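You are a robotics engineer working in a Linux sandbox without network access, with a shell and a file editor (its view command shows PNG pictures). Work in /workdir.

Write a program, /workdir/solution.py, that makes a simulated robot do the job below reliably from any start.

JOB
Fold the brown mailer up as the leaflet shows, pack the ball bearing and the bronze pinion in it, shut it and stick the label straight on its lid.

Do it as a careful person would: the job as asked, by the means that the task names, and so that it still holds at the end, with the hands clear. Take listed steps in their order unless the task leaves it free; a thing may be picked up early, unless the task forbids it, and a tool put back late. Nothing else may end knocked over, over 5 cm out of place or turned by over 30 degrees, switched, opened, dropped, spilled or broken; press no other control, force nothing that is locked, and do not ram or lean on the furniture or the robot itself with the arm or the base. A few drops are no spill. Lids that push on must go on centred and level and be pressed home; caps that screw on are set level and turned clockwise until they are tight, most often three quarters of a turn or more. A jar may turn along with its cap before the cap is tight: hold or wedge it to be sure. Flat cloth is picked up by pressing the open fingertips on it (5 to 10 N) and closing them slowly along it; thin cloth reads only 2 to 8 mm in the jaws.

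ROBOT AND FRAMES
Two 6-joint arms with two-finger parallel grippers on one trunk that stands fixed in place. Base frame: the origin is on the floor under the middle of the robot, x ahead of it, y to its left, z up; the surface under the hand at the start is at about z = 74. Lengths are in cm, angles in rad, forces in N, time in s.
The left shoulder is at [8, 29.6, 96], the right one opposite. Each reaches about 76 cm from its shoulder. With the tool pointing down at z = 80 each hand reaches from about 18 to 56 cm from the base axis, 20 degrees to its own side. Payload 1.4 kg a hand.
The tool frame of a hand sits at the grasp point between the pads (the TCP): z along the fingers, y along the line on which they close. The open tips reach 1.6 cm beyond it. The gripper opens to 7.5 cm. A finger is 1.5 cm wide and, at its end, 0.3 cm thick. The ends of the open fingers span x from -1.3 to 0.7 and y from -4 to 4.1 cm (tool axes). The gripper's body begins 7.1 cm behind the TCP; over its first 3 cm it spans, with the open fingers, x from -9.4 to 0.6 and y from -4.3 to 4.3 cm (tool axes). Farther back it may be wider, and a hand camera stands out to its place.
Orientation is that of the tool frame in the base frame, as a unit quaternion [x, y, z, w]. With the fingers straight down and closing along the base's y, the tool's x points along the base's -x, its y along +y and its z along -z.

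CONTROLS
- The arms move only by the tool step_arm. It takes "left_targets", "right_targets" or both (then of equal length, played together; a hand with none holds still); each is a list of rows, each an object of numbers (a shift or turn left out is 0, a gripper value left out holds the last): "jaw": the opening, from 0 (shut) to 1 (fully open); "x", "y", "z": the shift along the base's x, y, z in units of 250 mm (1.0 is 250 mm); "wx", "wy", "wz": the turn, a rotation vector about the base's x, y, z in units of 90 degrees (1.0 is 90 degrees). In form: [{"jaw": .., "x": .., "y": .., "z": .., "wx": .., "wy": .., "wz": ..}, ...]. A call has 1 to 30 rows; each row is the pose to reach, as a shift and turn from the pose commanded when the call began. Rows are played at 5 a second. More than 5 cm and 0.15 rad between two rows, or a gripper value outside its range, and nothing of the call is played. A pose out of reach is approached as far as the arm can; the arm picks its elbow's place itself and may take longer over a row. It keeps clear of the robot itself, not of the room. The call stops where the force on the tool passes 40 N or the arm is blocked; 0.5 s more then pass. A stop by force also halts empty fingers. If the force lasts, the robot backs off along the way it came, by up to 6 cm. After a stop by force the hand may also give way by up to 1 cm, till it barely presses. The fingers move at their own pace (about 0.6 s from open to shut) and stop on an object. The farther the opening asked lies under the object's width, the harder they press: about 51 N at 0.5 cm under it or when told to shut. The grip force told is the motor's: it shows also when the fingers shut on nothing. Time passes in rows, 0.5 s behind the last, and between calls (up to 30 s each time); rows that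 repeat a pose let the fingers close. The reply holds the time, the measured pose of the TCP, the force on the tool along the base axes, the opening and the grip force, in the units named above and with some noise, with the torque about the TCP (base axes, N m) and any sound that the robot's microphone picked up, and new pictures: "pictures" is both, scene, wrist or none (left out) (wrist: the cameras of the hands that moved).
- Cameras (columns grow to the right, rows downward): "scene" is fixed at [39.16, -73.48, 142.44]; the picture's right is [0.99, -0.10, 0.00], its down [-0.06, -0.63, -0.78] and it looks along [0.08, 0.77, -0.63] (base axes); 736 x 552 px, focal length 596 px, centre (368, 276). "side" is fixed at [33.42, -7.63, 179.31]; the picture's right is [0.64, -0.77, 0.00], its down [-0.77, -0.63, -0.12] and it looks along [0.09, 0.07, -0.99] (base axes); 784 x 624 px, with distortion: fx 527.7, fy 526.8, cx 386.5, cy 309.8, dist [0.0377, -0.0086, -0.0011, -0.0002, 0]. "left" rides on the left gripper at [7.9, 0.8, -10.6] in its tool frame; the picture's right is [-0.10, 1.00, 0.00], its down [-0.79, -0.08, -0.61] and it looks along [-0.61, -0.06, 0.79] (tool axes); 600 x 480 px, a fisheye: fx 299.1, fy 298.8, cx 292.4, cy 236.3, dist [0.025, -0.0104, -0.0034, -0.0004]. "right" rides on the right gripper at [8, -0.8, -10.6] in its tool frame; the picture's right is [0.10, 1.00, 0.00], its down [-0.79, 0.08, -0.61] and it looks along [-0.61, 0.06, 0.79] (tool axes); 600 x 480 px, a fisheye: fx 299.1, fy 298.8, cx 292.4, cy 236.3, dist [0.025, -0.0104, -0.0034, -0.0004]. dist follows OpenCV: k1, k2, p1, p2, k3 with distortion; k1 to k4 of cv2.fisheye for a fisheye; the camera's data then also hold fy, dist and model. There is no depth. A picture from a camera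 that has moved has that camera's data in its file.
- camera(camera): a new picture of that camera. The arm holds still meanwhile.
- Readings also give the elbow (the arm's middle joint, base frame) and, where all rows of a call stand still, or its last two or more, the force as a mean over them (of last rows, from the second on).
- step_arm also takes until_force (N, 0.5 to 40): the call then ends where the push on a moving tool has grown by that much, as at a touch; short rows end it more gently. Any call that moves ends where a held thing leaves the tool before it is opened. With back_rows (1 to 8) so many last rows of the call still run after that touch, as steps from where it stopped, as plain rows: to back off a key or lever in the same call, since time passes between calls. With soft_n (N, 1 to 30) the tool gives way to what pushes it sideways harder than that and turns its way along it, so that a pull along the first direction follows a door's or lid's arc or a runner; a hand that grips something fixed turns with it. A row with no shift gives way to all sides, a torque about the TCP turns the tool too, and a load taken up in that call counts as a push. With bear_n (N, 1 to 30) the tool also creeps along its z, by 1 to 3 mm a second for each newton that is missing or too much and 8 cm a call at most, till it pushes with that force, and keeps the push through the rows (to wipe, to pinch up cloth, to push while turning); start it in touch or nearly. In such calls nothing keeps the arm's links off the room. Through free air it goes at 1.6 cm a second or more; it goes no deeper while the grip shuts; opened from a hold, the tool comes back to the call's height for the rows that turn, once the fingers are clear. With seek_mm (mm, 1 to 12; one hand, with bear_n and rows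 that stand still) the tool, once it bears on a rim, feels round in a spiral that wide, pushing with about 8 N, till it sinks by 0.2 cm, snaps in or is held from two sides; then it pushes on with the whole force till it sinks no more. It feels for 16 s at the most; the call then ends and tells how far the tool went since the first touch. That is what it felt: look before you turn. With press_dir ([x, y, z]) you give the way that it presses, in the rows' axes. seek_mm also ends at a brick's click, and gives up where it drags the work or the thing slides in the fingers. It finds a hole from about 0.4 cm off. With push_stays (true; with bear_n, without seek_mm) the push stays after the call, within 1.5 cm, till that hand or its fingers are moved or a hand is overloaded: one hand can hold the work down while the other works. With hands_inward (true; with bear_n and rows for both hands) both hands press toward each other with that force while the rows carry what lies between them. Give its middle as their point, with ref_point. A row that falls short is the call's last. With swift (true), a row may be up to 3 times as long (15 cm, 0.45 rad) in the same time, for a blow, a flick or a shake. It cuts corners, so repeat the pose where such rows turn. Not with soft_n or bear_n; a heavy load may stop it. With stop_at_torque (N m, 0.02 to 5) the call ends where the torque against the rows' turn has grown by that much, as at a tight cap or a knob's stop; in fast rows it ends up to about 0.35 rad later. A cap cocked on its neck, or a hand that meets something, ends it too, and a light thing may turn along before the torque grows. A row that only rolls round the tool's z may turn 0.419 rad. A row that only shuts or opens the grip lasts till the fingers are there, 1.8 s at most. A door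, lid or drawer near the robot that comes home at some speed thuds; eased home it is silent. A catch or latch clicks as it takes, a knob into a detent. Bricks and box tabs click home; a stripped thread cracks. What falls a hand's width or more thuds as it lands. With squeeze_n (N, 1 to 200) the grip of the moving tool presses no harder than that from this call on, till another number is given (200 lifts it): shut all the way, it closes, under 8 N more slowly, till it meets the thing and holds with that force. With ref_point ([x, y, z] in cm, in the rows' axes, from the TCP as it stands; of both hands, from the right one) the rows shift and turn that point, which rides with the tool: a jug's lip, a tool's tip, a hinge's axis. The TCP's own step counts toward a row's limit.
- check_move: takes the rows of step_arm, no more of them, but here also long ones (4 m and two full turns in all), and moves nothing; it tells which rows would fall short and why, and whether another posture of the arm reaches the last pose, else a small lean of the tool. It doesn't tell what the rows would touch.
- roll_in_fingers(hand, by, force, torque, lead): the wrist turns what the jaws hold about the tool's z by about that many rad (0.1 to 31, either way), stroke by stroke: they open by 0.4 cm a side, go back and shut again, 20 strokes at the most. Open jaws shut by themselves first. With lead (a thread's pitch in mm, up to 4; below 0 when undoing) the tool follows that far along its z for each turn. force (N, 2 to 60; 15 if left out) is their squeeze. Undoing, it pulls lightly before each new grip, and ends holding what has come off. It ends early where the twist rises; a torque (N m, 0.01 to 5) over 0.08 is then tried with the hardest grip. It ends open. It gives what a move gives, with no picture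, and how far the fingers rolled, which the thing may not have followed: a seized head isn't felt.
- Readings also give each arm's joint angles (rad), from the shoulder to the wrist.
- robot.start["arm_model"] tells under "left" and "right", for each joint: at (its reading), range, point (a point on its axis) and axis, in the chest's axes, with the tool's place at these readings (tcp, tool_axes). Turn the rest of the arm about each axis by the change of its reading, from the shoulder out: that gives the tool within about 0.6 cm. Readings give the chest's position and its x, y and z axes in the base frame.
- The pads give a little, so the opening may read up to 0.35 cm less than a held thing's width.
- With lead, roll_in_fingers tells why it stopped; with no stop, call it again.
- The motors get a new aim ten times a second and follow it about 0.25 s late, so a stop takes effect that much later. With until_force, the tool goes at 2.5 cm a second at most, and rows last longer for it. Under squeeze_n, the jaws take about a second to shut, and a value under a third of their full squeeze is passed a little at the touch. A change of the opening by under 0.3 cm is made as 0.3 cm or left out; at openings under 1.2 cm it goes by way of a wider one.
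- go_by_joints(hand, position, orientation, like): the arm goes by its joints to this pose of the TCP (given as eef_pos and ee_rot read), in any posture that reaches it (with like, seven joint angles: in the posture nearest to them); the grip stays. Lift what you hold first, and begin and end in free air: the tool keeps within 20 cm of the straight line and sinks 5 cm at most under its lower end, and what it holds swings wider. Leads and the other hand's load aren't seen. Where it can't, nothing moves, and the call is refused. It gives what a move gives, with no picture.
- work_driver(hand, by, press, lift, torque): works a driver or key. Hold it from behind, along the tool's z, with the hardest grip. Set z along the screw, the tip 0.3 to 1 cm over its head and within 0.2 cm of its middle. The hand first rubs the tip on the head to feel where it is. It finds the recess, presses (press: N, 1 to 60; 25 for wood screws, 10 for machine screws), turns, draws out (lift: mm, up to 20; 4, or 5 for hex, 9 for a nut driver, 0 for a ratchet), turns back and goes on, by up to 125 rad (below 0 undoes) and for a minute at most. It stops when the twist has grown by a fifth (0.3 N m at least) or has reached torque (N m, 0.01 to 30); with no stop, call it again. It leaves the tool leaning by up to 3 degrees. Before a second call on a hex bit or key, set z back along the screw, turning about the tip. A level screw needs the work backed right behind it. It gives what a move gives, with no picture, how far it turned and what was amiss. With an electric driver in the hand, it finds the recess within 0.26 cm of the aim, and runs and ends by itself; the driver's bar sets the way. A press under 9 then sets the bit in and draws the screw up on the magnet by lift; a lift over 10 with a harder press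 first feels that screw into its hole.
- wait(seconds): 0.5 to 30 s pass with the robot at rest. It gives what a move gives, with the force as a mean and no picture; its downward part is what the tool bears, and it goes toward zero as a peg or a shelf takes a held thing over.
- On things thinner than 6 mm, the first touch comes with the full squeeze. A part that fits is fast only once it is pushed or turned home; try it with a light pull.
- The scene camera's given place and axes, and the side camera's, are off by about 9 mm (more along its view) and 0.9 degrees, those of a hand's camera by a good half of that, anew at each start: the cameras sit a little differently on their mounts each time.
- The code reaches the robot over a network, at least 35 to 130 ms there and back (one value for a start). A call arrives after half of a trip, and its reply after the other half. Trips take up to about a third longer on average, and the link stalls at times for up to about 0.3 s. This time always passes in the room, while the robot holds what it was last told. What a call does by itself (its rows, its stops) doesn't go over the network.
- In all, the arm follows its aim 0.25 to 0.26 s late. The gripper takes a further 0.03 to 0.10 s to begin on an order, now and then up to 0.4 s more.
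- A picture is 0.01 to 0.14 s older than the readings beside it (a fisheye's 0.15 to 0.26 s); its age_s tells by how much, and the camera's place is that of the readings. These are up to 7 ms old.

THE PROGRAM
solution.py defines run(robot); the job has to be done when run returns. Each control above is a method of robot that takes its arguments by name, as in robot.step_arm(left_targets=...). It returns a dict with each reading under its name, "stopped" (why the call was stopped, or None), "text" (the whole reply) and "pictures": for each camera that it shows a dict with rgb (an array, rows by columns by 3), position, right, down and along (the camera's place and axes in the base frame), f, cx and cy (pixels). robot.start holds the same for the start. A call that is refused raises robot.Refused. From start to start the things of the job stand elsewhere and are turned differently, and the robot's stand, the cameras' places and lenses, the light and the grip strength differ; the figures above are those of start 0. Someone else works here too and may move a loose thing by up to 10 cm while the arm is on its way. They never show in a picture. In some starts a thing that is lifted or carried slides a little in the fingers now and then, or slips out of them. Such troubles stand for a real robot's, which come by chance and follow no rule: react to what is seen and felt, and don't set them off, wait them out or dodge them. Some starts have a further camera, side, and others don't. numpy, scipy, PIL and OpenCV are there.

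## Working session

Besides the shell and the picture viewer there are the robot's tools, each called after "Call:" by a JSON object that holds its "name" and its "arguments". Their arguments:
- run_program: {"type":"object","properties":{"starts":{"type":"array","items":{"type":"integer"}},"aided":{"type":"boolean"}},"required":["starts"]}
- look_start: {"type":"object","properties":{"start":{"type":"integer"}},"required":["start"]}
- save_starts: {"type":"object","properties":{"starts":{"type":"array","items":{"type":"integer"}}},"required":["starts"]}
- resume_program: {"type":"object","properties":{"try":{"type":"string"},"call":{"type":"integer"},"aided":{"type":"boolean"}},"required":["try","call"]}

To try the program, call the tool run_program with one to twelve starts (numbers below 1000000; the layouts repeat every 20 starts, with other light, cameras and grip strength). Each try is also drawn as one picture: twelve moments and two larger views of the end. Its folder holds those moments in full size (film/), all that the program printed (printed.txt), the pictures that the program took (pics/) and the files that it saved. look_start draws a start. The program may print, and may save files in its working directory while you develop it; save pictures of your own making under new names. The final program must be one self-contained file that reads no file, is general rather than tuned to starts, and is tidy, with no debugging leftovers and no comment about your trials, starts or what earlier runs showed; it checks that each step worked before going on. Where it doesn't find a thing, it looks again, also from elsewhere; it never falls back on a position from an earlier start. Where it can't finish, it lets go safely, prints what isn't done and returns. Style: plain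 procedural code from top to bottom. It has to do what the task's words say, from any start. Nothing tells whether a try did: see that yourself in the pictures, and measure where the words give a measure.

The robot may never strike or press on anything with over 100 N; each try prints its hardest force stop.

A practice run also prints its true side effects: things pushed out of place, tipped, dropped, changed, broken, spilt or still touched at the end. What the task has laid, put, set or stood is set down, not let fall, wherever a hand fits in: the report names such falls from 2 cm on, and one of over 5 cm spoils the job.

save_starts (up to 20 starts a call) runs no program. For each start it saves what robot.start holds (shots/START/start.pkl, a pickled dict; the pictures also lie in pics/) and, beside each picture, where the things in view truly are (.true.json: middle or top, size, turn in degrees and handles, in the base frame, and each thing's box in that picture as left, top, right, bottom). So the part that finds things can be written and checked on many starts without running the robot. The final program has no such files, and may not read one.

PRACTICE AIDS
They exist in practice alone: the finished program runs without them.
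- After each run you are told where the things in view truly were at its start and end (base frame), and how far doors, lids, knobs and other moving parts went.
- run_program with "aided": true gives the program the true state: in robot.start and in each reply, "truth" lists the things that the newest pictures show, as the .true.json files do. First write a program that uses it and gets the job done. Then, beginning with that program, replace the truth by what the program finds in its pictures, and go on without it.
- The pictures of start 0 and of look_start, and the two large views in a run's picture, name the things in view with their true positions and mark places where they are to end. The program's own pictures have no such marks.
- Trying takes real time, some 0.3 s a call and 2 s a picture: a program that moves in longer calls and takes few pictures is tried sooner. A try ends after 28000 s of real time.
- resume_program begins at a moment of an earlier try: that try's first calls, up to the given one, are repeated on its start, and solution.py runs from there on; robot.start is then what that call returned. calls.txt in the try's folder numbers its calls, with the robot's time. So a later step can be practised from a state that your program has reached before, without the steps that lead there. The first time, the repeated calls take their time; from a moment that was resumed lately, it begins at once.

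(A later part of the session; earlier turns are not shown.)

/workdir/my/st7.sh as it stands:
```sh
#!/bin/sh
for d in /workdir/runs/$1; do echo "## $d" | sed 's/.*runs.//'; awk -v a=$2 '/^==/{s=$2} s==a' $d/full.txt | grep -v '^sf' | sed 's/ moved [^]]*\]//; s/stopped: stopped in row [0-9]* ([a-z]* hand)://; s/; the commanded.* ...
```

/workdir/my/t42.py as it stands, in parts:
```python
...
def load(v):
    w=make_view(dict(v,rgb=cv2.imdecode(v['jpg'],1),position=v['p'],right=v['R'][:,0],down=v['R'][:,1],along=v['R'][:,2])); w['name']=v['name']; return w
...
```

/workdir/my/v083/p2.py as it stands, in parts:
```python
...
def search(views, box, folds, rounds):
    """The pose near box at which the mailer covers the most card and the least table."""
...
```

Call:
{"name": "run_program", "arguments": {"starts": [26914,12257,8172,4088,36], "aided": true}}

```text
start 26914: the program ran to its end; ended at 448 s after 303 calls; force stops 0; side effects: none; picture: runs/086_start26914/film.png
truly, at the start (base frame, cm): brown mailer middle [43.2, 3.0, 74.1], turned -76.0 degrees; ball bearing middle [45.0, 35.2, 76.0], turned -87.0 degrees; brown mailer inside top [43.6, 3.1, 74.3], turned -76.0 degrees; bronze pinion middle [55.0, 35.7, 76.0], turned -87.0 degrees; label middle [50.5, -33.2, 81.5], turned -68.0 degrees; brown mailer right front ear middle [37.4, -10.4, 74.1], turned to -0.0 degrees (shut 90.0, open 0.0); brown mailer front wall middle [34.6, 0.9, 74.1], turned to 0.0 degrees (shut 90.0, open 0.0); brown mailer right outer wall middle [46.2, -9.1, 74.1], turned to -0.0 degrees (shut 90.0, open 0.0); brown mailer right wall top middle [47.0, -12.4, 74.1], turned to 0.0 degrees (shut 90.0, open 0.0); brown mailer right inner wall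 middle [47.7, -15.6, 74.1], turned to 0.0 degrees (shut 90.0, open 0.0); brown mailer left front ear middle [31.9, 12.2, 74.1], turned to -0.0 degrees (shut 90.0, open 0.0); brown mailer right back ear middle [54.5, -6.2, 74.1], turned to 0.0 degrees (shut 90.0, open 0.0); brown mailer back wall middle [51.9, 5.1, 74.1], turned to -0.0 degrees (shut 90.0, open 0.0); brown mailer left outer wall middle [40.3, 15.0, 74.1], turned to -0.0 degrees (shut 90.0, open 0.0); brown mailer left wall top middle [39.5, 18.3, 74.1], turned to 0.0 degrees (shut 90.0, open 0.0); label feeder middle [54.7, -31.5, 77.7], turned -68.0 degrees
truly, at the end (base frame, cm): brown mailer middle [41.3, 2.8, 74.1], turned -91.0 degrees; ball bearing middle [45.0, 35.2, 76.0], turned -87.0 degrees; brown mailer inside top [41.7, 2.8, 74.3], turned -91.0 degrees; bronze pinion middle [55.0, 35.7, 76.0], turned -87.0 degrees; label middle [50.5, -33.2, 81.5], turned -68.0 degrees; brown mailer left wall top middle [41.5, 11.9, 80.3], turned to 90.1 degrees (shut 90.0, open 0.0); brown mailer left lid wing middle [47.6, 13.2, 86.1], turned to 0.0 degrees (shut 90.0, open 0.0); brown mailer right lid wing middle [47.2, -7.7, 86.1], turned to 0.1 degrees (shut 90.0, open 0.0); brown mailer right wall top middle [41.2, -6.2, 80.2], turned to 90.5 degrees (shut 90.0, open 0.0); brown mailer left outer wall middle [41.5, 12.2, 77.2], turned to 89.5 degrees (shut 90.0, open 0.0); brown mailer right outer wall middle [41.2, -6.5, 77.2], turned to 89.5 degrees (shut 90.0, open 0.0); brown mailer left inner wall middle [41.5, 11.5, 77.2], turned to 89.3 degrees (shut 90.0, open 0.0); brown mailer right inner wall middle [41.2, -5.8, 77.2], turned to 88.8 degrees (shut 90.0, open 0.0); brown mailer front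 wall middle [35.4, 2.9, 77.2], turned to 89.0 degrees (shut 90.0, open 0.0); brown mailer tuck flap middle [47.5, 2.7, 94.4], turned to -0.0 degrees (shut 90.0, open 0.0); brown mailer lid middle [47.4, 2.7, 86.0], turned to 0.3 degrees (shut 90.0, open 0.0)
truly, parts that move: brown mailer right front ear turns from 90 (shut) to 0 (open) degrees: -0 at the start, -78 to 162.7 on the way, 89.5 at the end; brown mailer front wall turns from 90 (shut) to 0 (open) degrees: 0 at the start, 0 to 161.2 on the way, 89 at the end; brown mailer right outer wall turns from 90 (shut) to 0 (open) degrees: -0 at the start, -0.3 to 90.3 on the way, 89.5 at the end; brown mailer right wall top turns from 90 (shut) to 0 (open) degrees: 0 at the start, -0.2 to 98.6 on the way, 90.5 at the end; brown mailer right inner wall turns from 90 (shut) to 0 (open) degrees: 0 at the start, 0 to 106.8 on the way, 88.8 at the end; brown mailer left front ear turns from 90 (shut) to 0 (open) degrees: -0 at the start, -78 to 166.5 on the way, 89.5 at the end; brown mailer right back ear turns from 90 (shut) to 0 (open) degrees: 0 at the start, -24.9 to 165.9 on the way, 89.5 at the end; brown mailer back wall turns from 90 (shut) to 0 (open) degrees: -0 at the start, -0 to 148.2 on the way, 89 at the end

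start 12257: the program ran to its end; ended at 425 s after 284 calls; force stops 0; side effects: none; picture: runs/086_start12257/film.png
truly, at the start (base frame, cm): brown mailer middle [43.4, 2.4, 74.1], turned -102.0 degrees; ball bearing middle [45.8, 34.9, 76.0], turned -87.0 degrees; brown mailer inside top [43.8, 2.3, 74.3], turned -102.0 degrees; bronze pinion middle [55.8, 35.4, 76.0], turned -87.0 degrees; label middle [48.4, -31.7, 81.5], turned -84.0 degrees; brown mailer left front ear middle [37.2, 15.6, 74.1], turned to -0.0 degrees (shut 90.0, open 0.0); brown mailer right front ear middle [32.3, -7.1, 74.1], turned to -0.0 degrees (shut 90.0, open 0.0); brown mailer front wall middle [34.7, 4.2, 74.1], turned to 0.0 degrees (shut 90.0, open 0.0); brown mailer left outer wall middle [46.0, 14.5, 74.1], turned to -0.0 degrees (shut 90.0, open 0.0); brown mailer left wall top middle [46.7, 17.8, 74.1], turned to 0.0 degrees (shut 90.0, open 0.0); brown mailer right wall top middle [40.1, -13.1, 74.1], turned to 0.0 degrees (shut 90.0, open 0.0); brown mailer right inner wall middle [39.4, -16.3, 74.1], turned to 0.0 degrees (shut 90.0, open 0.0); brown mailer right outer wall middle [40.8, -9.8, 74.1], turned to -0.0 degrees (shut 90.0, open 0.0); brown mailer left inner wall middle [47.4, 21.1, 74.1], turned to 0.0 degrees (shut 90.0, open 0.0); brown mailer left back ear middle [54.4, 11.9, 74.1], turned to 0.0 degrees (shut 90.0, open 0.0); brown mailer right back ear middle [49.6, -10.8, 74.1], turned to 0.0 degrees (shut 90.0, open 0.0)
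truly, at the end (base frame, cm): brown mailer middle [41.7, 4.2, 74.1], turned -90.0 degrees; ball bearing middle [45.8, 34.9, 76.0], turned -87.0 degrees; brown mailer inside top [42.1, 4.2, 74.3], turned -90.0 degrees; bronze pinion middle [55.8, 35.4, 76.0], turned -87.0 degrees; label middle [48.4, -31.7, 81.5], turned -84.0 degrees; brown mailer right lid wing middle [47.8, -6.3, 86.1], turned to 0.1 degrees (shut 90.0, open 0.0); brown mailer right wall top middle [41.7, -4.9, 80.3], turned to 90.4 degrees (shut 90.0, open 0.0); brown mailer left wall top middle [41.7, 13.2, 80.3], turned to 89.7 degrees (shut 90.0, open 0.0); brown mailer left lid wing middle [47.7, 14.6, 86.1], turned to 0.0 degrees (shut 90.0, open 0.0); brown mailer right front ear middle [38.4, -4.9, 77.1], turned to 89.5 degrees (shut 90.0, open 0.0); brown mailer left front ear middle [38.4, 13.2, 77.1], turned to 89.5 degrees (shut 90.0, open 0.0); brown mailer right outer wall middle [41.7, -5.2, 77.2], turned to 89.5 degrees (shut 90.0, open 0.0); brown mailer left outer wall middle [41.7, 13.5, 77.2], turned to 89.5 degrees (shut 90.0, open 0.0); brown mailer right inner wall middle [41.7, -4.5, 77.2], turned to 89.0 degrees (shut 90.0, open 0.0); brown mailer left inner wall middle [41.7, 12.8, 77.3], turned to 89.6 degrees (shut 90.0, open 0.0); brown mailer right back ear middle [45.0, -4.8, 77.1], turned to 89.5 degrees (shut 90.0, open 0.0)
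truly, parts that move: brown mailer left front ear turns from 90 (shut) to 0 (open) degrees: -0 at the start, -78.8 to 163 on the way, 89.5 at the end; brown mailer right front ear turns from 90 (shut) to 0 (open) degrees: -0 at the start, -78.8 to 161.7 on the way, 89.5 at the end; brown mailer front wall turns from 90 (shut) to 0 (open) degrees: 0 at the start, 0 to 161.4 on the way, 89 at the end; brown mailer left outer wall turns from 90 (shut) to 0 (open) degrees: -0 at the start, -0 to 90.4 on the way, 89.5 at the end; brown mailer left wall top turns from 90 (shut) to 0 (open) degrees: 0 at the start, 0 to 98.1 on the way, 89.7 at the end; brown mailer right wall top turns from 90 (shut) to 0 (open) degrees: 0 at the start, -0.2 to 99 on the way, 90.4 at the end; brown mailer right inner wall turns from 90 (shut) to 0 (open) degrees: 0 at the start, 0 to 105.5 on the way, 89 at the end; brown mailer right outer wall turns from 90 (shut) to 0 (open) degrees: -0 at the start, -0.3 to 90.2 on the way, 89.5 at the end

start 8172: the program ran to its end; ended at 424 s after 283 calls; force stops 0; side effects: none; picture: runs/086_start8172/film.png
truly, at the start (base frame, cm): brown mailer middle [44.1, 4.8, 74.1], turned -115.0 degrees; ball bearing middle [46.0, 33.1, 76.0], turned -92.0 degrees; brown mailer inside top [44.5, 4.7, 74.3], turned -115.0 degrees; bronze pinion middle [56.0, 32.7, 76.0], turned -92.0 degrees; label middle [46.0, -28.9, 81.5], turned -110.0 degrees; brown mailer right inner wall middle [36.0, -12.5, 74.1], turned to 0.0 degrees (shut 90.0, open 0.0); brown mailer right wall top middle [37.4, -9.5, 74.1], turned to 0.0 degrees (shut 90.0, open 0.0); brown mailer right outer wall middle [38.8, -6.4, 74.1], turned to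 -0.0 degrees (shut 90.0, open 0.0); brown mailer left front ear middle [41.1, 19.1, 74.1], turned to -0.0 degrees (shut 90.0, open 0.0); brown mailer right front ear middle [31.2, -1.9, 74.1], turned to -0.0 degrees (shut 90.0, open 0.0); brown mailer right back ear middle [47.2, -9.4, 74.1], turned to 0.0 degrees (shut 90.0, open 0.0); brown mailer front wall middle [36.0, 8.6, 74.1], turned to 0.0 degrees (shut 90.0, open 0.0); brown mailer left outer wall middle [49.4, 16.1, 74.1], turned to -0.0 degrees (shut 90.0, open 0.0); brown mailer left wall top middle [50.8, 19.1, 74.1], turned to 0.0 degrees (shut 90.0, open 0.0); brown mailer left inner wall middle [52.2, 22.1, 74.1], turned to 0.0 degrees (shut 90.0, open 0.0); parts board middle [51.0, 32.9, 74.6], turned -92.0 degrees
truly, at the end (base frame, cm): brown mailer middle [41.9, 3.2, 74.1], turned -91.0 degrees; ball bearing middle [46.0, 33.1, 76.0], turned -92.0 degrees; brown mailer inside top [42.3, 3.2, 74.3], turned -91.0 degrees; bronze pinion middle [56.0, 32.7, 76.0], turned -92.0 degrees; label middle [46.0, -28.9, 81.5], turned -110.0 degrees; brown mailer left wall top middle [42.0, 12.2, 80.3], turned to 90.1 degrees (shut 90.0, open 0.0); brown mailer left lid wing middle [48.1, 13.6, 86.1], turned to 0.0 degrees (shut 90.0, open 0.0); brown mailer right wall top middle [41.9, -5.8, 80.2], turned to 90.5 degrees (shut 90.0, open 0.0); brown mailer right lid wing middle [47.9, -7.3, 86.1], turned to 0.1 degrees (shut 90.0, open 0.0); brown mailer left front ear middle [38.7, 12.2, 77.1], turned to 89.5 degrees (shut 90.0, open 0.0); brown mailer right front ear middle [38.5, -5.8, 77.1], turned to 89.5 degrees (shut 90.0, open 0.0); brown mailer left outer wall middle [42.0, 12.5, 77.2], turned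 to 89.5 degrees (shut 90.0, open 0.0); brown mailer right outer wall middle [41.9, -6.2, 77.2], turned to 89.5 degrees (shut 90.0, open 0.0); brown mailer left inner wall middle [42.0, 11.8, 77.2], turned to 89.2 degrees (shut 90.0, open 0.0); brown mailer right inner wall middle [41.9, -5.5, 77.2], turned to 88.8 degrees (shut 90.0, open 0.0); brown mailer left back ear middle [45.4, 12.2, 77.1], turned to 89.5 degrees (shut 90.0, open 0.0)
truly, parts that move: brown mailer right inner wall turns from 90 (shut) to 0 (open) degrees: 0 at the start, 0 to 107 on the way, 88.8 at the end; brown mailer right wall top turns from 90 (shut) to 0 (open) degrees: 0 at the start, -0.2 to 99.3 on the way, 90.5 at the end; brown mailer right outer wall turns from 90 (shut) to 0 (open) degrees: -0 at the start, -0.1 to 90.3 on the way, 89.5 at the end; brown mailer left front ear turns from 90 (shut) to 0 (open) degrees: -0 at the start, -77.9 to 163.6 on the way, 89.5 at the end; brown mailer right front ear turns from 90 (shut) to 0 (open) degrees: -0 at the start, -77.9 to 162.4 on the way, 89.5 at the end; brown mailer right back ear turns from 90 (shut) to 0 (open) degrees: 0 at the start, -26.6 to 164.7 on the way, 89.5 at the end; brown mailer front wall turns from 90 (shut) to 0 (open) degrees: 0 at the start, 0 to 161.2 on the way, 89 at the end; brown mailer left outer wall turns from 90 (shut) to 0 (open) degrees: -0 at the start, -0 to 90.4 on the way, 89.5 at the end

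start 4088: the program ran to its end; ended at 428 s after 303 calls; force stops 0; side effects: none; picture: runs/086_start4088/film.png
truly, at the start (base frame, cm): brown mailer middle [45.0, 4.8, 74.1], turned -107.0 degrees; ball bearing middle [44.1, 35.1, 76.0], turned -90.0 degrees; brown mailer inside top [45.4, 4.7, 74.3], turned -107.0 degrees; bronze pinion middle [54.1, 35.1, 76.0], turned -90.0 degrees; label middle [47.1, -28.9, 81.5], turned -99.0 degrees; brown mailer right front ear middle [33.2, -3.7, 74.1], turned to -0.0 degrees (shut 90.0, open 0.0); brown mailer left front ear middle [39.9, 18.5, 74.1], turned to -0.0 degrees (shut 90.0, open 0.0); brown mailer right wall top middle [40.4, -10.3, 74.1], turned to 0.0 degrees (shut 90.0, open 0.0); brown mailer right outer wall middle [41.4, -7.0, 74.1], turned to -0.0 degrees (shut 90.0, open 0.0); brown mailer right inner wall middle [39.4, -13.5, 74.1], turned to 0.0 degrees (shut 90.0, open 0.0); brown mailer front wall middle [36.4, 7.4, 74.1], turned to 0.0 degrees (shut 90.0, open 0.0); brown mailer left outer wall middle [48.6, 16.7, 74.1], turned to -0.0 degrees (shut 90.0, open 0.0); brown mailer left wall top middle [49.6, 19.9, 74.1], turned to 0.0 degrees (shut 90.0, open 0.0); brown mailer left inner wall middle [50.6, 23.1, 74.1], turned to 0.0 degrees (shut 90.0, open 0.0); brown mailer right back ear middle [50.0, -8.9, 74.1], turned to 0.0 degrees (shut 90.0, open 0.0); parts board middle [49.1, 35.1, 74.6], turned -90.0 degrees
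truly, at the end (base frame, cm): brown mailer middle [40.5, 3.6, 74.1], turned -90.0 degrees; ball bearing middle [44.1, 35.1, 76.0], turned -90.0 degrees; brown mailer inside top [40.9, 3.6, 74.3], turned -90.0 degrees; bronze pinion middle [54.1, 35.1, 76.0], turned -90.0 degrees; label middle [47.1, -28.9, 81.5], turned -99.0 degrees; brown mailer right lid wing middle [46.5, -6.8, 86.1], turned to 0.1 degrees (shut 90.0, open 0.0); brown mailer right wall top middle [40.5, -5.4, 80.3], turned to 90.0 degrees (shut 90.0, open 0.0); brown mailer left lid wing middle [46.5, 14.1, 86.1], turned to 0.0 degrees (shut 90.0, open 0.0); brown mailer left wall top middle [40.5, 12.7, 80.3], turned to 90.3 degrees (shut 90.0, open 0.0); brown mailer right outer wall middle [40.5, -5.7, 77.2], turned to 89.5 degrees (shut 90.0, open 0.0); brown mailer left outer wall middle [40.5, 13.0, 77.2], turned to 89.5 degrees (shut 90.0, open 0.0); brown mailer right inner wall middle [40.5, -5.0, 77.3], turned to 89.3 degrees (shut 90.0, open 0.0); brown mailer left inner wall middle [40.5, 12.3, 77.2], turned to 89.0 degrees (shut 90.0, open 0.0); brown mailer tuck flap middle [46.6, 3.6, 94.4], turned to 0.0 degrees (shut 90.0, open 0.0); brown mailer lid middle [46.5, 3.6, 86.0], turned to 0.5 degrees (shut 90.0, open 0.0); brown mailer front wall middle [34.5, 3.6, 77.2], turned to 89.1 degrees (shut 90.0, open 0.0)
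truly, parts that move: brown mailer right front ear turns from 90 (shut) to 0 (open) degrees: -0 at the start, -77.6 to 163.9 on the way, 89.5 at the end; brown mailer left front ear turns from 90 (shut) to 0 (open) degrees: -0 at the start, -77.6 to 162.7 on the way, 89.5 at the end; brown mailer right wall top turns from 90 (shut) to 0 (open) degrees: 0 at the start, -0.2 to 99.4 on the way, 90 at the end; brown mailer right outer wall turns from 90 (shut) to 0 (open) degrees: -0 at the start, -0.2 to 90.4 on the way, 89.5 at the end; brown mailer right inner wall turns from 90 (shut) to 0 (open) degrees: 0 at the start, 0 to 107.4 on the way, 89.3 at the end; brown mailer front wall turns from 90 (shut) to 0 (open) degrees: 0 at the start, 0 to 161.1 on the way, 89.1 at the end; brown mailer left outer wall turns from 90 (shut) to 0 (open) degrees: -0 at the start, -0 to 90.4 on the way, 89.5 at the end; brown mailer left wall top turns from 90 (shut) to 0 (open) degrees: 0 at the start, 0 to 98.7 on the way, 90.3 at the end

start 36: the program ran to its end; ended at 431 s after 295 calls; force stops 0; side effects: none; picture: runs/086_start36/film.png
truly, at the start (base frame, cm): brown mailer middle [42.6, 3.3, 74.1], turned -94.0 degrees; ball bearing middle [45.0, 33.8, 76.0], turned -92.0 degrees; brown mailer inside top [43.0, 3.3, 74.3], turned -94.0 degrees; bronze pinion middle [55.0, 33.5, 76.0], turned -92.0 degrees; label middle [47.9, -30.0, 81.5], turned -58.0 degrees; brown mailer left inner wall middle [43.9, 22.4, 74.1], turned to 0.0 degrees (shut 90.0, open 0.0); brown mailer left front ear middle [34.6, 15.5, 74.1], turned to -0.0 degrees (shut 90.0, open 0.0); brown mailer left wall top middle [43.7, 19.0, 74.1], turned to 0.0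 degrees (shut 90.0, open 0.0); brown mailer left outer wall middle [43.4, 15.7, 74.1], turned to -0.0 degrees (shut 90.0, open 0.0); parts board middle [50.0, 33.7, 74.6], turned -92.0 degrees; brown mailer right front ear middle [33.0, -7.7, 74.1], turned to -0.0 degrees (shut 90.0, open 0.0); brown mailer left back ear middle [52.2, 14.3, 74.1], turned to 0.0 degrees (shut 90.0, open 0.0); brown mailer front wall middle [33.7, 3.9, 74.1], turned to 0.0 degrees (shut 90.0, open 0.0); brown mailer right outer wall middle [41.8, -9.1, 74.1], turned to -0.0 degrees (shut 90.0, open 0.0); brown mailer right wall top middle [41.5, -12.5, 74.1], turned to 0.0 degrees (shut 90.0, open 0.0); brown mailer right inner wall middle [41.3, -15.8, 74.1], turned to 0.0 degrees (shut 90.0, open 0.0)
truly, at the end (base frame, cm): brown mailer middle [41.2, 3.3, 74.1], turned -91.0 degrees; ball bearing middle [45.0, 33.8, 76.0], turned -92.0 degrees; brown mailer inside top [41.6, 3.3, 74.3], turned -91.0 degrees; bronze pinion middle [55.0, 33.5, 76.0], turned -92.0 degrees; label middle [47.9, -30.0, 81.5], turned -58.0 degrees; brown mailer right lid wing middle [47.1, -7.3, 86.1], turned to 0.1 degrees (shut 90.0, open 0.0); brown mailer right wall top middle [41.1, -5.8, 80.3], turned to 89.8 degrees (shut 90.0, open 0.0); brown mailer left wall top middle [41.4, 12.3, 80.3], turned to 89.6 degrees (shut 90.0, open 0.0); brown mailer left lid wing middle [47.5, 13.6, 86.1], turned to 0.0 degrees (shut 90.0, open 0.0); brown mailer right outer wall middle [41.1, -6.1, 77.2], turned to 89.5 degrees (shut 90.0, open 0.0); brown mailer left outer wall middle [41.4, 12.6, 77.2], turned to 89.5 degrees (shut 90.0, open 0.0); brown mailer right inner wall middle [41.1, -5.4, 77.3],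 turned to 89.5 degrees (shut 90.0, open 0.0); brown mailer left inner wall middle [41.4, 11.9, 77.3], turned to 89.7 degrees (shut 90.0, open 0.0); brown mailer left back ear middle [44.7, 12.2, 77.1], turned to 89.5 degrees (shut 90.0, open 0.0); brown mailer tuck flap middle [47.4, 3.2, 94.4], turned to 0.0 degrees (shut 90.0, open 0.0); brown mailer lid middle [47.3, 3.2, 86.0], turned to 0.5 degrees (shut 90.0, open 0.0)
truly, parts that move: brown mailer left inner wall turns from 90 (shut) to 0 (open) degrees: 0 at the start, 0 to 109.9 on the way, 89.7 at the end; brown mailer left front ear turns from 90 (shut) to 0 (open) degrees: -0 at the start, -76.1 to 162.8 on the way, 89.5 at the end; brown mailer left wall top turns from 90 (shut) to 0 (open) degrees: 0 at the start, 0 to 99 on the way, 89.6 at the end; brown mailer left outer wall turns from 90 (shut) to 0 (open) degrees: -0 at the start, -0 to 90.4 on the way, 89.5 at the end; brown mailer right front ear turns from 90 (shut) to 0 (open) degrees: -0 at the start, -76.1 to 161.4 on the way, 89.5 at the end; brown mailer left back ear turns from 90 (shut) to 0 (open) degrees: 0 at the start, -29.4 to 169.8 on the way, 89.5 at the end; brown mailer front wall turns from 90 (shut) to 0 (open) degrees: 0 at the start, 0 to 160.7 on the way, 89 at the end; brown mailer right outer wall turns from 90 (shut) to 0 (open) degrees: -0 at the start, -0.1 to 90.4 on the way, 89.5 at the end
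```

```bash
cd /workdir/my; sh st7.sh '086_start8172' 6 | sed 's/ z\[[^]]*\]//g'; for s in 26914 12257 4088 36; do sh st7.sh "086_start$s" 6 | grep -o 'BA[=:][0-9/]*' | tr '\n' ' '; echo; done; for st in 7 9; do for s in 8172 26914 12257 4088 36; do sh st7.sh "086_start$s" $st | sed 's/ z\[[^]]*\]//g; s/ F\[[^]]*\]//g' | sed -n '5p;7,9p'; echo; done; done
```

```text
086_start8172
== 6 raise the left wall @ 188
189 r F[0 1 0] w4.44 g0 rtip[-6.2 -4.1 2.9] [36. 4.2 0.4] t0 
190 r F[0 -1 1] w0.21 g57 rtip[-6.1 -4.1 2.8] [35.9 4.2 0.4] t0 
191 r F[0 0 12] w0.21 g56 rtip[-6.3 -4.2 2.6] [35.9 4.2 0.4] t0 
192 l F[1 1 2] w3.71 g0 ltip[4.4 8.9 4.2] [35.9 4.2 0.4] t0 
193 l F[0 0 2] w0.21 g57 ltip[4.5 8.9 4.2] [35.9 4.3 0.4] t0 lbe=89
194 l F[-2 0 6] w0.2 g57 ltip[2.7 8.9 3.3] [35.9 4.3 0.4] t1 BA=92
195 l F[-2 -1 0] w0.2 g57 ltip[3.2 9.2 3.5] [35.9 4.2 0.4] t0 BA=88
196 r F[-1 1 3] w0.21 g57 rtip[-6.1 -4.1 2.8] [35.9 4.2 0.4] t0 
197 r F[-1 0 1] w3.71 g0 rtip[-6.1 -4.1 2.8] [35.9 4.2 0.4] t0 
198 r F[-2 1 -2] w3.71 g0 rtip[-4.1 -16 14] [36. 4.2 0.4] t0 
199 r F[0 0 2] w3.71 g0 rtip[0.5 -9.2 1] [36. 4.2 0.4] t0 
200 r F[-1 1 2] w0.22 g57 rtip[0.5 -9.1 1] [36. 4.2 0.4] t0 rfe=87 rbe=87
201 l F[0 0 -2] w3.7 g0 ltip[3 9 3.6] [36. 4.2 0.4] t0 lbe=88
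202 l F[-1 0 -2] w3.7 g0 ltip[-1 10.9 10.9] [36. 4.2 0.4] t0 
 @205 box [35.9 4.2 0.5] n319 ERR [-0.1 0. 0.1] [36. 4.2 0.4] t0 | BA:88/88
206 r F[0 0 -2] w0.22 g57 rtip[0.6 -9.1 1.6] [35.5 3.7 0.4] t1 
207 l F[-2 -2 1] w0.0 g40 r F[2 2 -2] w0.21 g57 ltip[-0.9 25.4 1.2] rtip[0.5 -9.1 2.2] [36.7 3.2 0.4] t5 rbe=88
208 l F[2 2 -2] w0.0 g40 ltip[-1.3 20.5 1] [36.8 3.1 0.4] t5 rfe=88
209 l F[0 1 -3] w0.0 g40 r F[-1 -3 0] w0.21 g57 ltip[-1.2 20.7 2.6] rtip[0.4 -8.8 2.1] [37.3 3.2 -0.6] t0 low=11 lwt=6 liw=5
210 l F[1 2 0] w0.0 g40 ltip[-1.3 10.3 10.7] [36.8 2.7 0.4] t1 rfe=91 rbe=91 low=83 lbe=89
211 r F[-1 -2 1] w0.21 g57 rtip[0.5 -8.9 1.3] [36.9 3. 1.4] t1 low=84
 @214 box [36.8 2.8 1.5] n243 ERR [-0. -0.2 0.1] [36.9 3. 1.4] t1 | BA:88/87
 seen low 82 want 85 true 84
215 l F[-1 1 2] w6.06 g1 ltip[-1.5 7.5 5.3] [36.9 2.9 1.4] t1 lfe=89 rfe=92 low=89 lwt=78 liw=12
BA=92 BA=87 BA:88/87 BA:88/87 
BA=92 BA=87 BA:87/87 BA:87/87 
BA=92 BA=87 BA:87/87 BA:87/87 
BA=92 BA=87 BA:88/87 BA:88/87 
218 l w0.85 g57 ltip[-1.4 9 0.4] [37. 3.2 1.4] t1 low=90 lwt=72 liw=108
222 l w1.45 g0 ltip[-1.8 9 0.6] [37. 3.2 1.4] t1 lwt=77 liw=102
223 l w1.45 g0 ltip[3.4 9.2 1.6] [37. 3.2 1.4] t1 rbe=91 lwt=78 liw=101
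224 l w0.95 g4 ltip[3.4 9 1.7] [37. 3.3 1.4] t1 lwt=80

230 l w0.84 g60 ltip[-1.4 8.9 0.3] [37.9 3.2 0.7] t1 lwt=72 liw=108
235 l w1.44 g0 ltip[-1.5 8.7 1] [37.9 3.2 0.7] t1 lwt=77 liw=102
236 l w1.44 g0 ltip[3.4 9.1 1.6] [37.9 3.3 0.7] t1 rfe=90 rbe=90 lwt=79 liw=100
237 l w0.96 g4 heard: click, click ltip[3.4 8.9 1.7] [37.9 3.4 0.7] t1 

218 l w0.86 g56 ltip[-1.9 9 0.5] [37.4 3.1 0.1] t0 low=90 lwt=73 liw=107
222 l w1.44 g0 ltip[-1.7 9.1 0.7] [37.5 3. 0.1] t0 lwt=78 liw=101
223 l w1.47 g0 ltip[3.4 9.2 1.8] [37.5 3.1 0.1] t0 lwt=79 liw=100
224 l w0.99 g1 heard: click, click ltip[3.5 9.1 1.7] [37.4 3.2 0.1] t0 lwt=82 liw=98

230 l w0.86 g55 ltip[-1.9 9.1 0.5] [38.7 3. 0.7] t1 rfe=91 lwt=72 liw=108 rbe=91
235 l w1.44 g0 ltip[-1.7 8.9 0.8] [38.8 3. 0.7] t1 lwt=77 liw=102
236 l w1.44 g0 ltip[3.1 9.1 1.6] [38.8 3. -0.3] t1 lwt=78 liw=101
237 l w0.94 g3 ltip[3.2 9.2 1.7] [38.8 3. -0.3] t1 

222 l w0.87 g29 ltip[-1 9.1 0.6] [37.6 2.8 1.2] t1 liw=110 lwt=70 rfe=92
227 l w1.47 g0 ltip[-0.9 8.7 1.2] [37.4 2.8 2.2] t1 
228 l w1.47 g0 ltip[3.8 9.1 1.7] [37.4 2.8 2.2] t1 liw=109
229 l w0.96 g5 ltip[3.6 9 1.7] [37.5 2.9 2.2] t1 liw=102 lwt=78

258 r w0.84 g57 rtip[-2.3 -8.9 0.4] [37.4 10.9 0.4] t0 riw=107 rwt=73
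262 r w1.44 g0 rtip[-1.7 -8.9 0.9] [37.4 10.9 0.4] t1 riw=101 rwt=78
263 r w1.44 g0 rtip[3.4 -8.9 1.6] [37.4 10.8 0.4] t1 riw=100 rwt=79
264 r w0.96 g4 heard: click, click rtip[3.6 -9 1.7] [37.4 10.8 0.4] t0 rwt=80 BA=89

275 r w0.84 g49 rtip[-1.9 -9 0.5] [38.2 10.9 -0.3] t0 rwt=73 riw=107
280 r w1.44 g0 rtip[-1.6 -9.1 0.7] [38.2 10.9 -0.3] t1 rwt=78 riw=101
281 r w1.44 g0 rtip[3.6 -9.1 1.6] [38.2 10.9 -0.3] t1 rwt=80 riw=100
282 r w0.96 g4 heard: click, click rtip[3.7 -9 1.6] [38.2 10.8 -0.3] t1 FR=89 rwt=81 BA=89

259 r w0.86 g56 rtip[-2 -8.8 0.3] [37.3 11. 0.1] t1 rwt=75 riw=106
263 r w1.44 g0 rtip[-1.5 -8.8 0.6] [37.3 10.9 0.1] t1 rwt=78 riw=101
264 r w1.44 g0 heard: click, click rtip[3.8 -8.9 1.6] [37.3 10.9 0.1] t1 rwt=80 riw=99
265 r w0.96 g3 rtip[3.9 -8.8 1.6] [37.3 10.8 0.1] t1 FR=89 rwt=81 BA=89

275 r w0.83 g56 rtip[-2 -8.9 0.7] [39. 10.8 0.7] t1 rwt=73 riw=107
280 r w1.44 g0 rtip[-1.3 -9.4 0.6] [39. 10.7 0.7] t1 rwt=78 riw=101
281 r w1.44 g0 heard: click, click rtip[3.5 -8.9 1.6] [39.1 10.6 0.7] t1 rwt=80 riw=99
282 r w0.94 g4 rtip[3.7 -8.8 1.6] [39.1 10.5 0.7] t0 rwt=82 FR=89 BA=89

267 r w0.84 g60 rtip[-2.2 -9 0.3] [38.2 10.8 0.2] t0 rwt=74 riw=106
272 r w1.44 g0 rtip[-1.5 -8.9 0.7] [38.1 10.8 0.2] t1 rwt=78 riw=101
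273 r w1.44 g0 rtip[3.6 -9.1 1.5] [38.2 10.7 0.2] t1 rwt=80 riw=99
274 r w0.93 g3 heard: click, click rtip[3.7 -8.9 1.6] [38.2 10.6 0.2] t1 liw=89 FR=89 rwt=81 BA=89
```

```bash
cd /workdir/my; mkdir -p v086; cp p*.py v086/
cd ../runs; for d in 07[1-9]_* 082_*; do n=$(grep -c -E '@[0-9]+ (ball|bronze)' $d/full.txt 2>/dev/null); m=$(grep -E '@[0-9]+ (ball|bronze)' $d/full.txt 2>/dev/null | grep -c None); [ "$n" != 0 ] && echo -n "${d#*start}:$n/$m "; done; echo; grep -h -E '@[0-9]+ (ball|bronze)' 082_start36/full.txt; ls 083_start20317; cat 083_start20317/printed.txt | head; grep -il "moved\|someone" */printed.txt */calls.txt 2>/dev/null | head
```

```text
11:8/2 16:8/2 2:8/2 3:8/2 4:8/2 5:8/2 14:8/2 15:8/2 19:8/2 23:8/2 8:8/2 0:8/2 10:8/2 12:8/2 17:8/2 41:8/2 6:8/2 9:8/2 0:8/2 18:8/2 24:8/2 25:8/2 27:8/2 3:8/2 33:8/2 36:8/2 2042:8/2 27:8/2 3066:8/2 4088:8/2 5109:11/3 6130:8/2 7151:8/2 1021:8/2 10214:8/2 11235:8/2 13279:8/2 36:8/2 8172:8/2 9193:8/2 
  @304 ball b None s0.05 true [44.6 33.7 76. ]
  @306 ball b [44.5 33.8 76. ] s0.95 true [44.6 33.7 76. ]
  @312 ball b [44.4 33.6 76. ] s0.87 true [44.6 33.7 76. ]
  @324 ball b [41.9  6.1 76. ] s0.89 true [42.8  6.2 75.1]
  @330 bronze None s0.16 true [54.6 33.4 76. ]
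  @332 bronze [54.5 33.5 76. ] s0.91 true [54.6 33.4 76. ]
  @338 bronze [54.6 33.7 76. ] s0.90 true [54.6 33.4 76. ]
  @350 bronze [38.4  1.9 76. ] s0.69 true [39.   1.8 75.1]
calls.txt
film
film.png
pics
printed.txt
solution.py
016_start2/printed.txt
```

```bash
cd /workdir/my; cat > t46.py <<'E'
import glob,re,json,pickle,numpy as np
L={}
for f in glob.glob('/workdir/shots/*/pics/*scene*.true.json'):
    n=int(f.split('/')[3]); L[n%20]={t['name']:t for t in json.load(open(f))['things']}
for d in sorted(glob.glob('/workdir/runs/0[6-8]*')):
    try: log=pickle.load(open(d+'/log.pkl','rb'))
    except Exception: continue
    if not log or not log[0]['truth'] or log[0]['stage']>1: continue
    n=int(re.search(r'start(\d+)',d).group(1)); out=[]
    for name in ('brown mailer','ball bearing','bronze pinion','parts board','label feeder','label'):
        last={'brown mailer':0,'ball bearing':9,'bronze pinion':10,'label':15}.get(name,99)
        for e in (log[:1] if not last else [e for e in log if e['stage']<=last]):
            if name in e['truth'] and name in L[n%20]:
                dd=np.linalg.norm(np.subtract(e['truth'][name]['centre'],L[n%20][name]['centre']))
                if dd>.5: out.append((name,e['stage'],round(dd,1))); break
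    print(d.split('/')[-1],out or '',end='; ')
E
python3 t46.py; sed -n 1,400p p2b.py
```

```text
060_start11 ; 060_start13 ; 060_start7 ; 064_start11 ; 064_start16 ; 067_start11 ; 067_start16 ; 067_start2 ; 067_start3 ; 067_start4 ; 067_start5 ; 074_start0 ; 074_start14 ; 074_start15 ; 074_start19 ; 074_start23 ; 074_start8 ; 076_start0 ; 076_start10 ; 076_start12 ; 076_start17 ; 076_start18 ; 076_start41 ; 076_start6 ; 076_start9 ; 077_start0 ; 077_start18 ; 077_start24 ; 077_start25 ; 077_start27 ; 077_start3 ; 077_start33 ; 077_start36 ; 079_start1021 ; 079_start2042 ; 079_start27 ; 079_start3066 ; 079_start4088 ; 079_start5109 ; 079_start6130 ; 079_start7151 ; 082_start1021 ; 082_start10214 ; 082_start11235 ; 082_start12257 ; 082_start13279 ; 082_start36 ; 082_start8172 ; 082_start9193 ; 084_start26914 ; 085_start11235 ; 085_start26914 ; 085_start3066 ; 085_start33 ; 085_start4088 ; 085_start8172 ; 086_start12257 ; 086_start26914 ; 086_start36 ; 086_start4088 ; 086_start8172 ; # ---------------------------------------------------------------- calibration and tracking

def wrist_camera(view, model, errors):
    """Where a hand's camera truly was, given the arm's corrected model and its errors."""
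    tcp, R = forward(ARM[view['k']]['nominal'], view['q'])[:2]
    real_tcp, real_R = forward(model, view['q'] - view['way'] * PLAY)[:2]
    return (real_tcp + real_R @ (R.T @ (view['told'][0] - tcp) + errors[12:15]),
            real_R @ matrix(np.radians(errors[15:])) @ R.T @ view['told'][1])


def put_camera(view):
    if 'k' in view:
        view['p'], view['R'] = wrist_camera(view, ARM[view['k']]['real'], ARM[view['k']]['errors'])
    elif view['name'] in STATE['cameras']:
        view['p'], view['R'] = STATE['cameras'][view['name']]


def look(camera):
    """A new view from a fixed camera, given by its name, or from a hand's, given by its side."""
    name = HAND.get(camera, camera)
    view = dict(make_view(STATE['robot'].camera(camera=name)['pictures'][name]), name=name)
    if camera in HAND:
        view.update(k=camera, q=joints(camera), way=ARM[camera]['way'], told=(view['p'], view['R']))
    put_camera(view)
    return view


def box_motion(box, other):
    """The turn and shift that carry things from one box pose to another."""
    R = rz(other[2] - box[2])
    return R, np.r_[other[:2], 0] - R @ np.r_[box[:2], 0]


def fit_arms(views, box):
    """Finds the arms' errors, and the blank's pose, that explain where the views were taken."""
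    def residuals(x):
        errors = {1: x[3:21], -1: x[21:]}
        models = {k: corrected(ARM[k]['nominal'], errors[k]) for k in HAND}
        R, t = box_motion(box, x[:3])
        parts = [(errors[k] - ERROR_MEAN) / ERROR_SPREAD for k in HAND]
        for view in views:
            p, axes = wrist_camera(view, models[view['k']], errors[view['k']])
            parts.append(view['trust'] @ np.r_[R @ view['p'] + t - p, rotvec(R @ view['R'] @ axes.T)])
        return np.concatenate(parts)

    fit = least_squares(residuals, np.r_[box, ARM[1]['errors'], ARM[-1]['errors']], loss='soft_l1', f_scale=2,
                        max_nfev=15, ftol=1e-4)
    for k, errors in ((1, fit.x[3:21]), (-1, fit.x[21:])):
        ARM[k].update(errors=errors, real=corrected(ARM[k]['nominal'], errors))
    return fit.x[:3], np.median(np.abs(fit.fun))


def align_afresh(view, box, reaches):
    R, t = box_motion(search([view], box, {}, [(1.5, 4, 4, 3), (.5, 2, 1.5, 2)]), box)
    view['p'], view['R'] = R @ view['p'] + t, R @ view['R']
    return align(view, frames(box, {}), reaches)


def calibrate(wrist_views, fixed_views, box):
    """Uses the flat blank as a target for the arms and all cameras; returns whether it all agrees."""
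    for attempt in range(3):
        for view in wrist_views:
            put_camera(view)
            information, view['matches'] = (align(view, frames(box, {}), (12, 8, 5, 3, 2, 2)) if attempt else
                                            align_afresh(view, box, (30, 24, 18, 12, 8, 5, 3)))
            scatter = np.linalg.inv(information + 1e-3 * np.eye(6)) + np.diag([1e-3] * 3 + [1e-6] * 3)
            view['trust'] = np.linalg.cholesky(np.linalg.inv(scatter)).T
        box, misfit = fit_arms([view for view in wrist_views if view['matches'] > 30], box)
    STATE['box'] = box
    for view in fixed_views:
        if align_afresh(view, box, (12, 8, 5, 3, 2, 2))[1] > 60:
            STATE['cameras'][view['name']] = view['p'], view['R']
    return misfit < 2 and 'scene' in STATE['cameras']
```

```bash
cd /workdir/runs; F="07[4-9]_*/full.txt 082_*/full.txt"; echo held; grep -h ' held \[' $F | grep -o ' s[0-9.]*' | sort | tr -d '\n'; echo; echo label; grep -h '@.* label ' $F | grep -o ' s[0-9.]*' | sort | head -20 | tr -d '\n'; echo; echo parts found;  grep -h -E '@[0-9]+ (ball|bronze).*\] s' $F | grep -o ' s[0-9.]*' | sort | head -20 | tr -d '\n'; echo; echo parts none; grep -h -E '@[0-9]+ (ball|bronze).*None' $F | grep -o ' s[0-9.]*' | sort -r | head -20 | tr -d '\n'; echo; echo matches; grep -h -o ' n[0-9][0-9]* ' $F 08[56]*/full.txt | tr -d 'n ' | sort -n | head -20 | tr '\n' ' '; echo; grep -h 'seen' 079_*/full.txt 08[256]*/full.txt | awk '{d=$3-$5; if(d<m[$2]&&$7>$5-13)m[$2]=d} END{for(k in m)printf "%s:%s ",k,m[k]}'; echo; grep -h inbox $F | sed 's/.*inbox//' | tr -s ' ' | tr '\n' ';'; echo; grep -h ' held \[' 079_*/full.txt 082_*/full.txt | sed 's/.*held//; s/ s[0-9].*//' | tr -s ' ' | tr '\n' ';'
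```

```text
held
 s0.91 s1.00 s1.05 s1.13 s1.18 s1.23 s1.23 s1.24 s1.25 s1.26 s1.26 s1.28 s1.29 s1.29 s1.30 s1.31 s1.31 s1.31 s1.33 s1.35 s1.36 s1.39 s1.41 s1.41 s1.42 s1.42 s1.43 s1.44 s1.45 s1.47 s1.48 s1.51 s1.51 s1.53
label
 s0.63 s0.67 s0.68 s0.68 s0.71 s0.74 s0.74 s0.75 s0.75 s0.75 s0.75 s0.75 s0.75 s0.76 s0.76 s0.76 s0.76 s0.76 s0.76 s0.76
parts found
 s0.60 s0.62 s0.62 s0.63 s0.64 s0.66 s0.66 s0.66 s0.66 s0.66 s0.66 s0.66 s0.67 s0.68 s0.69 s0.70 s0.70 s0.70 s0.71 s0.71
parts none
 s0.17 s0.16 s0.16 s0.15 s0.15 s0.15 s0.15 s0.14 s0.14 s0.14 s0.13 s0.13 s0.13 s0.13 s0.13 s0.13 s0.13 s0.12 s0.12 s0.12
matches
41 84 85 183 184 187 188 200 202 202 205 208 209 212 214 215 215 217 218 219 
TU:-3 BA: rbe:-3 lfe:-3 low:-6 LI: lw:-6 rfe:-3 row: FR: lbe:-3 rw:-12 
 [-0.3 -2.3 6.2] -1.9; [-0.4 -2.3 6.2] -1.5; [-0.3 -2.3 6.2] -2.3; [-0.3 -2.1 6.2] 0.4; [-0.2 -2.3 6.2] -1.5; [-0.3 -2.2 6.2] -1.5; [-0.4 -2.2 6.2] -1.9; [-0.4 -2.1 6.2] -1.5; [-0.2 -2.5 6.2] -1.1; [-0.4 -2.3 6.2] -1.1; [-0.5 -2.3 6.2] -1.9; [-0.5 -2.1 6.2] -1.5; [-0.3 -2.2 6.2] -1.9; [-0.3 -2.4 6.2] -3.0; [-0.4 -2.1 6.2] 0.0; [-0.2 -2.3 6.2] -1.5; [-0.3 -2.2 6.2] 0.4; [-0.2 -2.2 6.2] -1.9; [-0.3 -2.3 6.2] -1.5; [-0.3 -2.5 6.2] -0.8; [-0.3 -2.3 6.2] -1.9; [-0.3 -2.1 6.2] 0.0; [-0.3 -2.1 6.2] -1.5; [-0.3 -2.1 6.2] -0.4; [-0.6 -2.3 6.2] -0.4; [-0.5 -2.3 6.2] -1.1; [-0.6 -2.2 6.2] -1.5; [-0.3 -2.3 6.2] -1.1; [-0.5 -2.1 6.2] -0.4; [-0.2 -2.1 6.2] -1.1; [-0.4 -2.2 6.2] -1.5; [-0.5 -2.4 6.2] -1.9; [-0.5 -2.1 6.2] -0.4; [-0.3 -2.3 6.2] -0.7;
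 [ 2.4 -0. 0.4]; [ 2.3 -0.2 -0.4]; [ 2.8 -0.1 -0.7]; [ 2.4 -0.1 -0.4]; [ 2.8 -0.2 -0.4]; [ 2.5 0. -0.4]; [ 2.9 -0.3 0. ]; [ 2.6 -0.2 0.4]; [ 2.8 -0.2 -0.7]; [ 2.7 -0.1 1.1]; [ 2.4 -0.1 0. ]; [ 2.5 -0.2 -0.7]; [ 2.5 -0.1 0. ]; [ 2.5 -0.2 -1.5];
```

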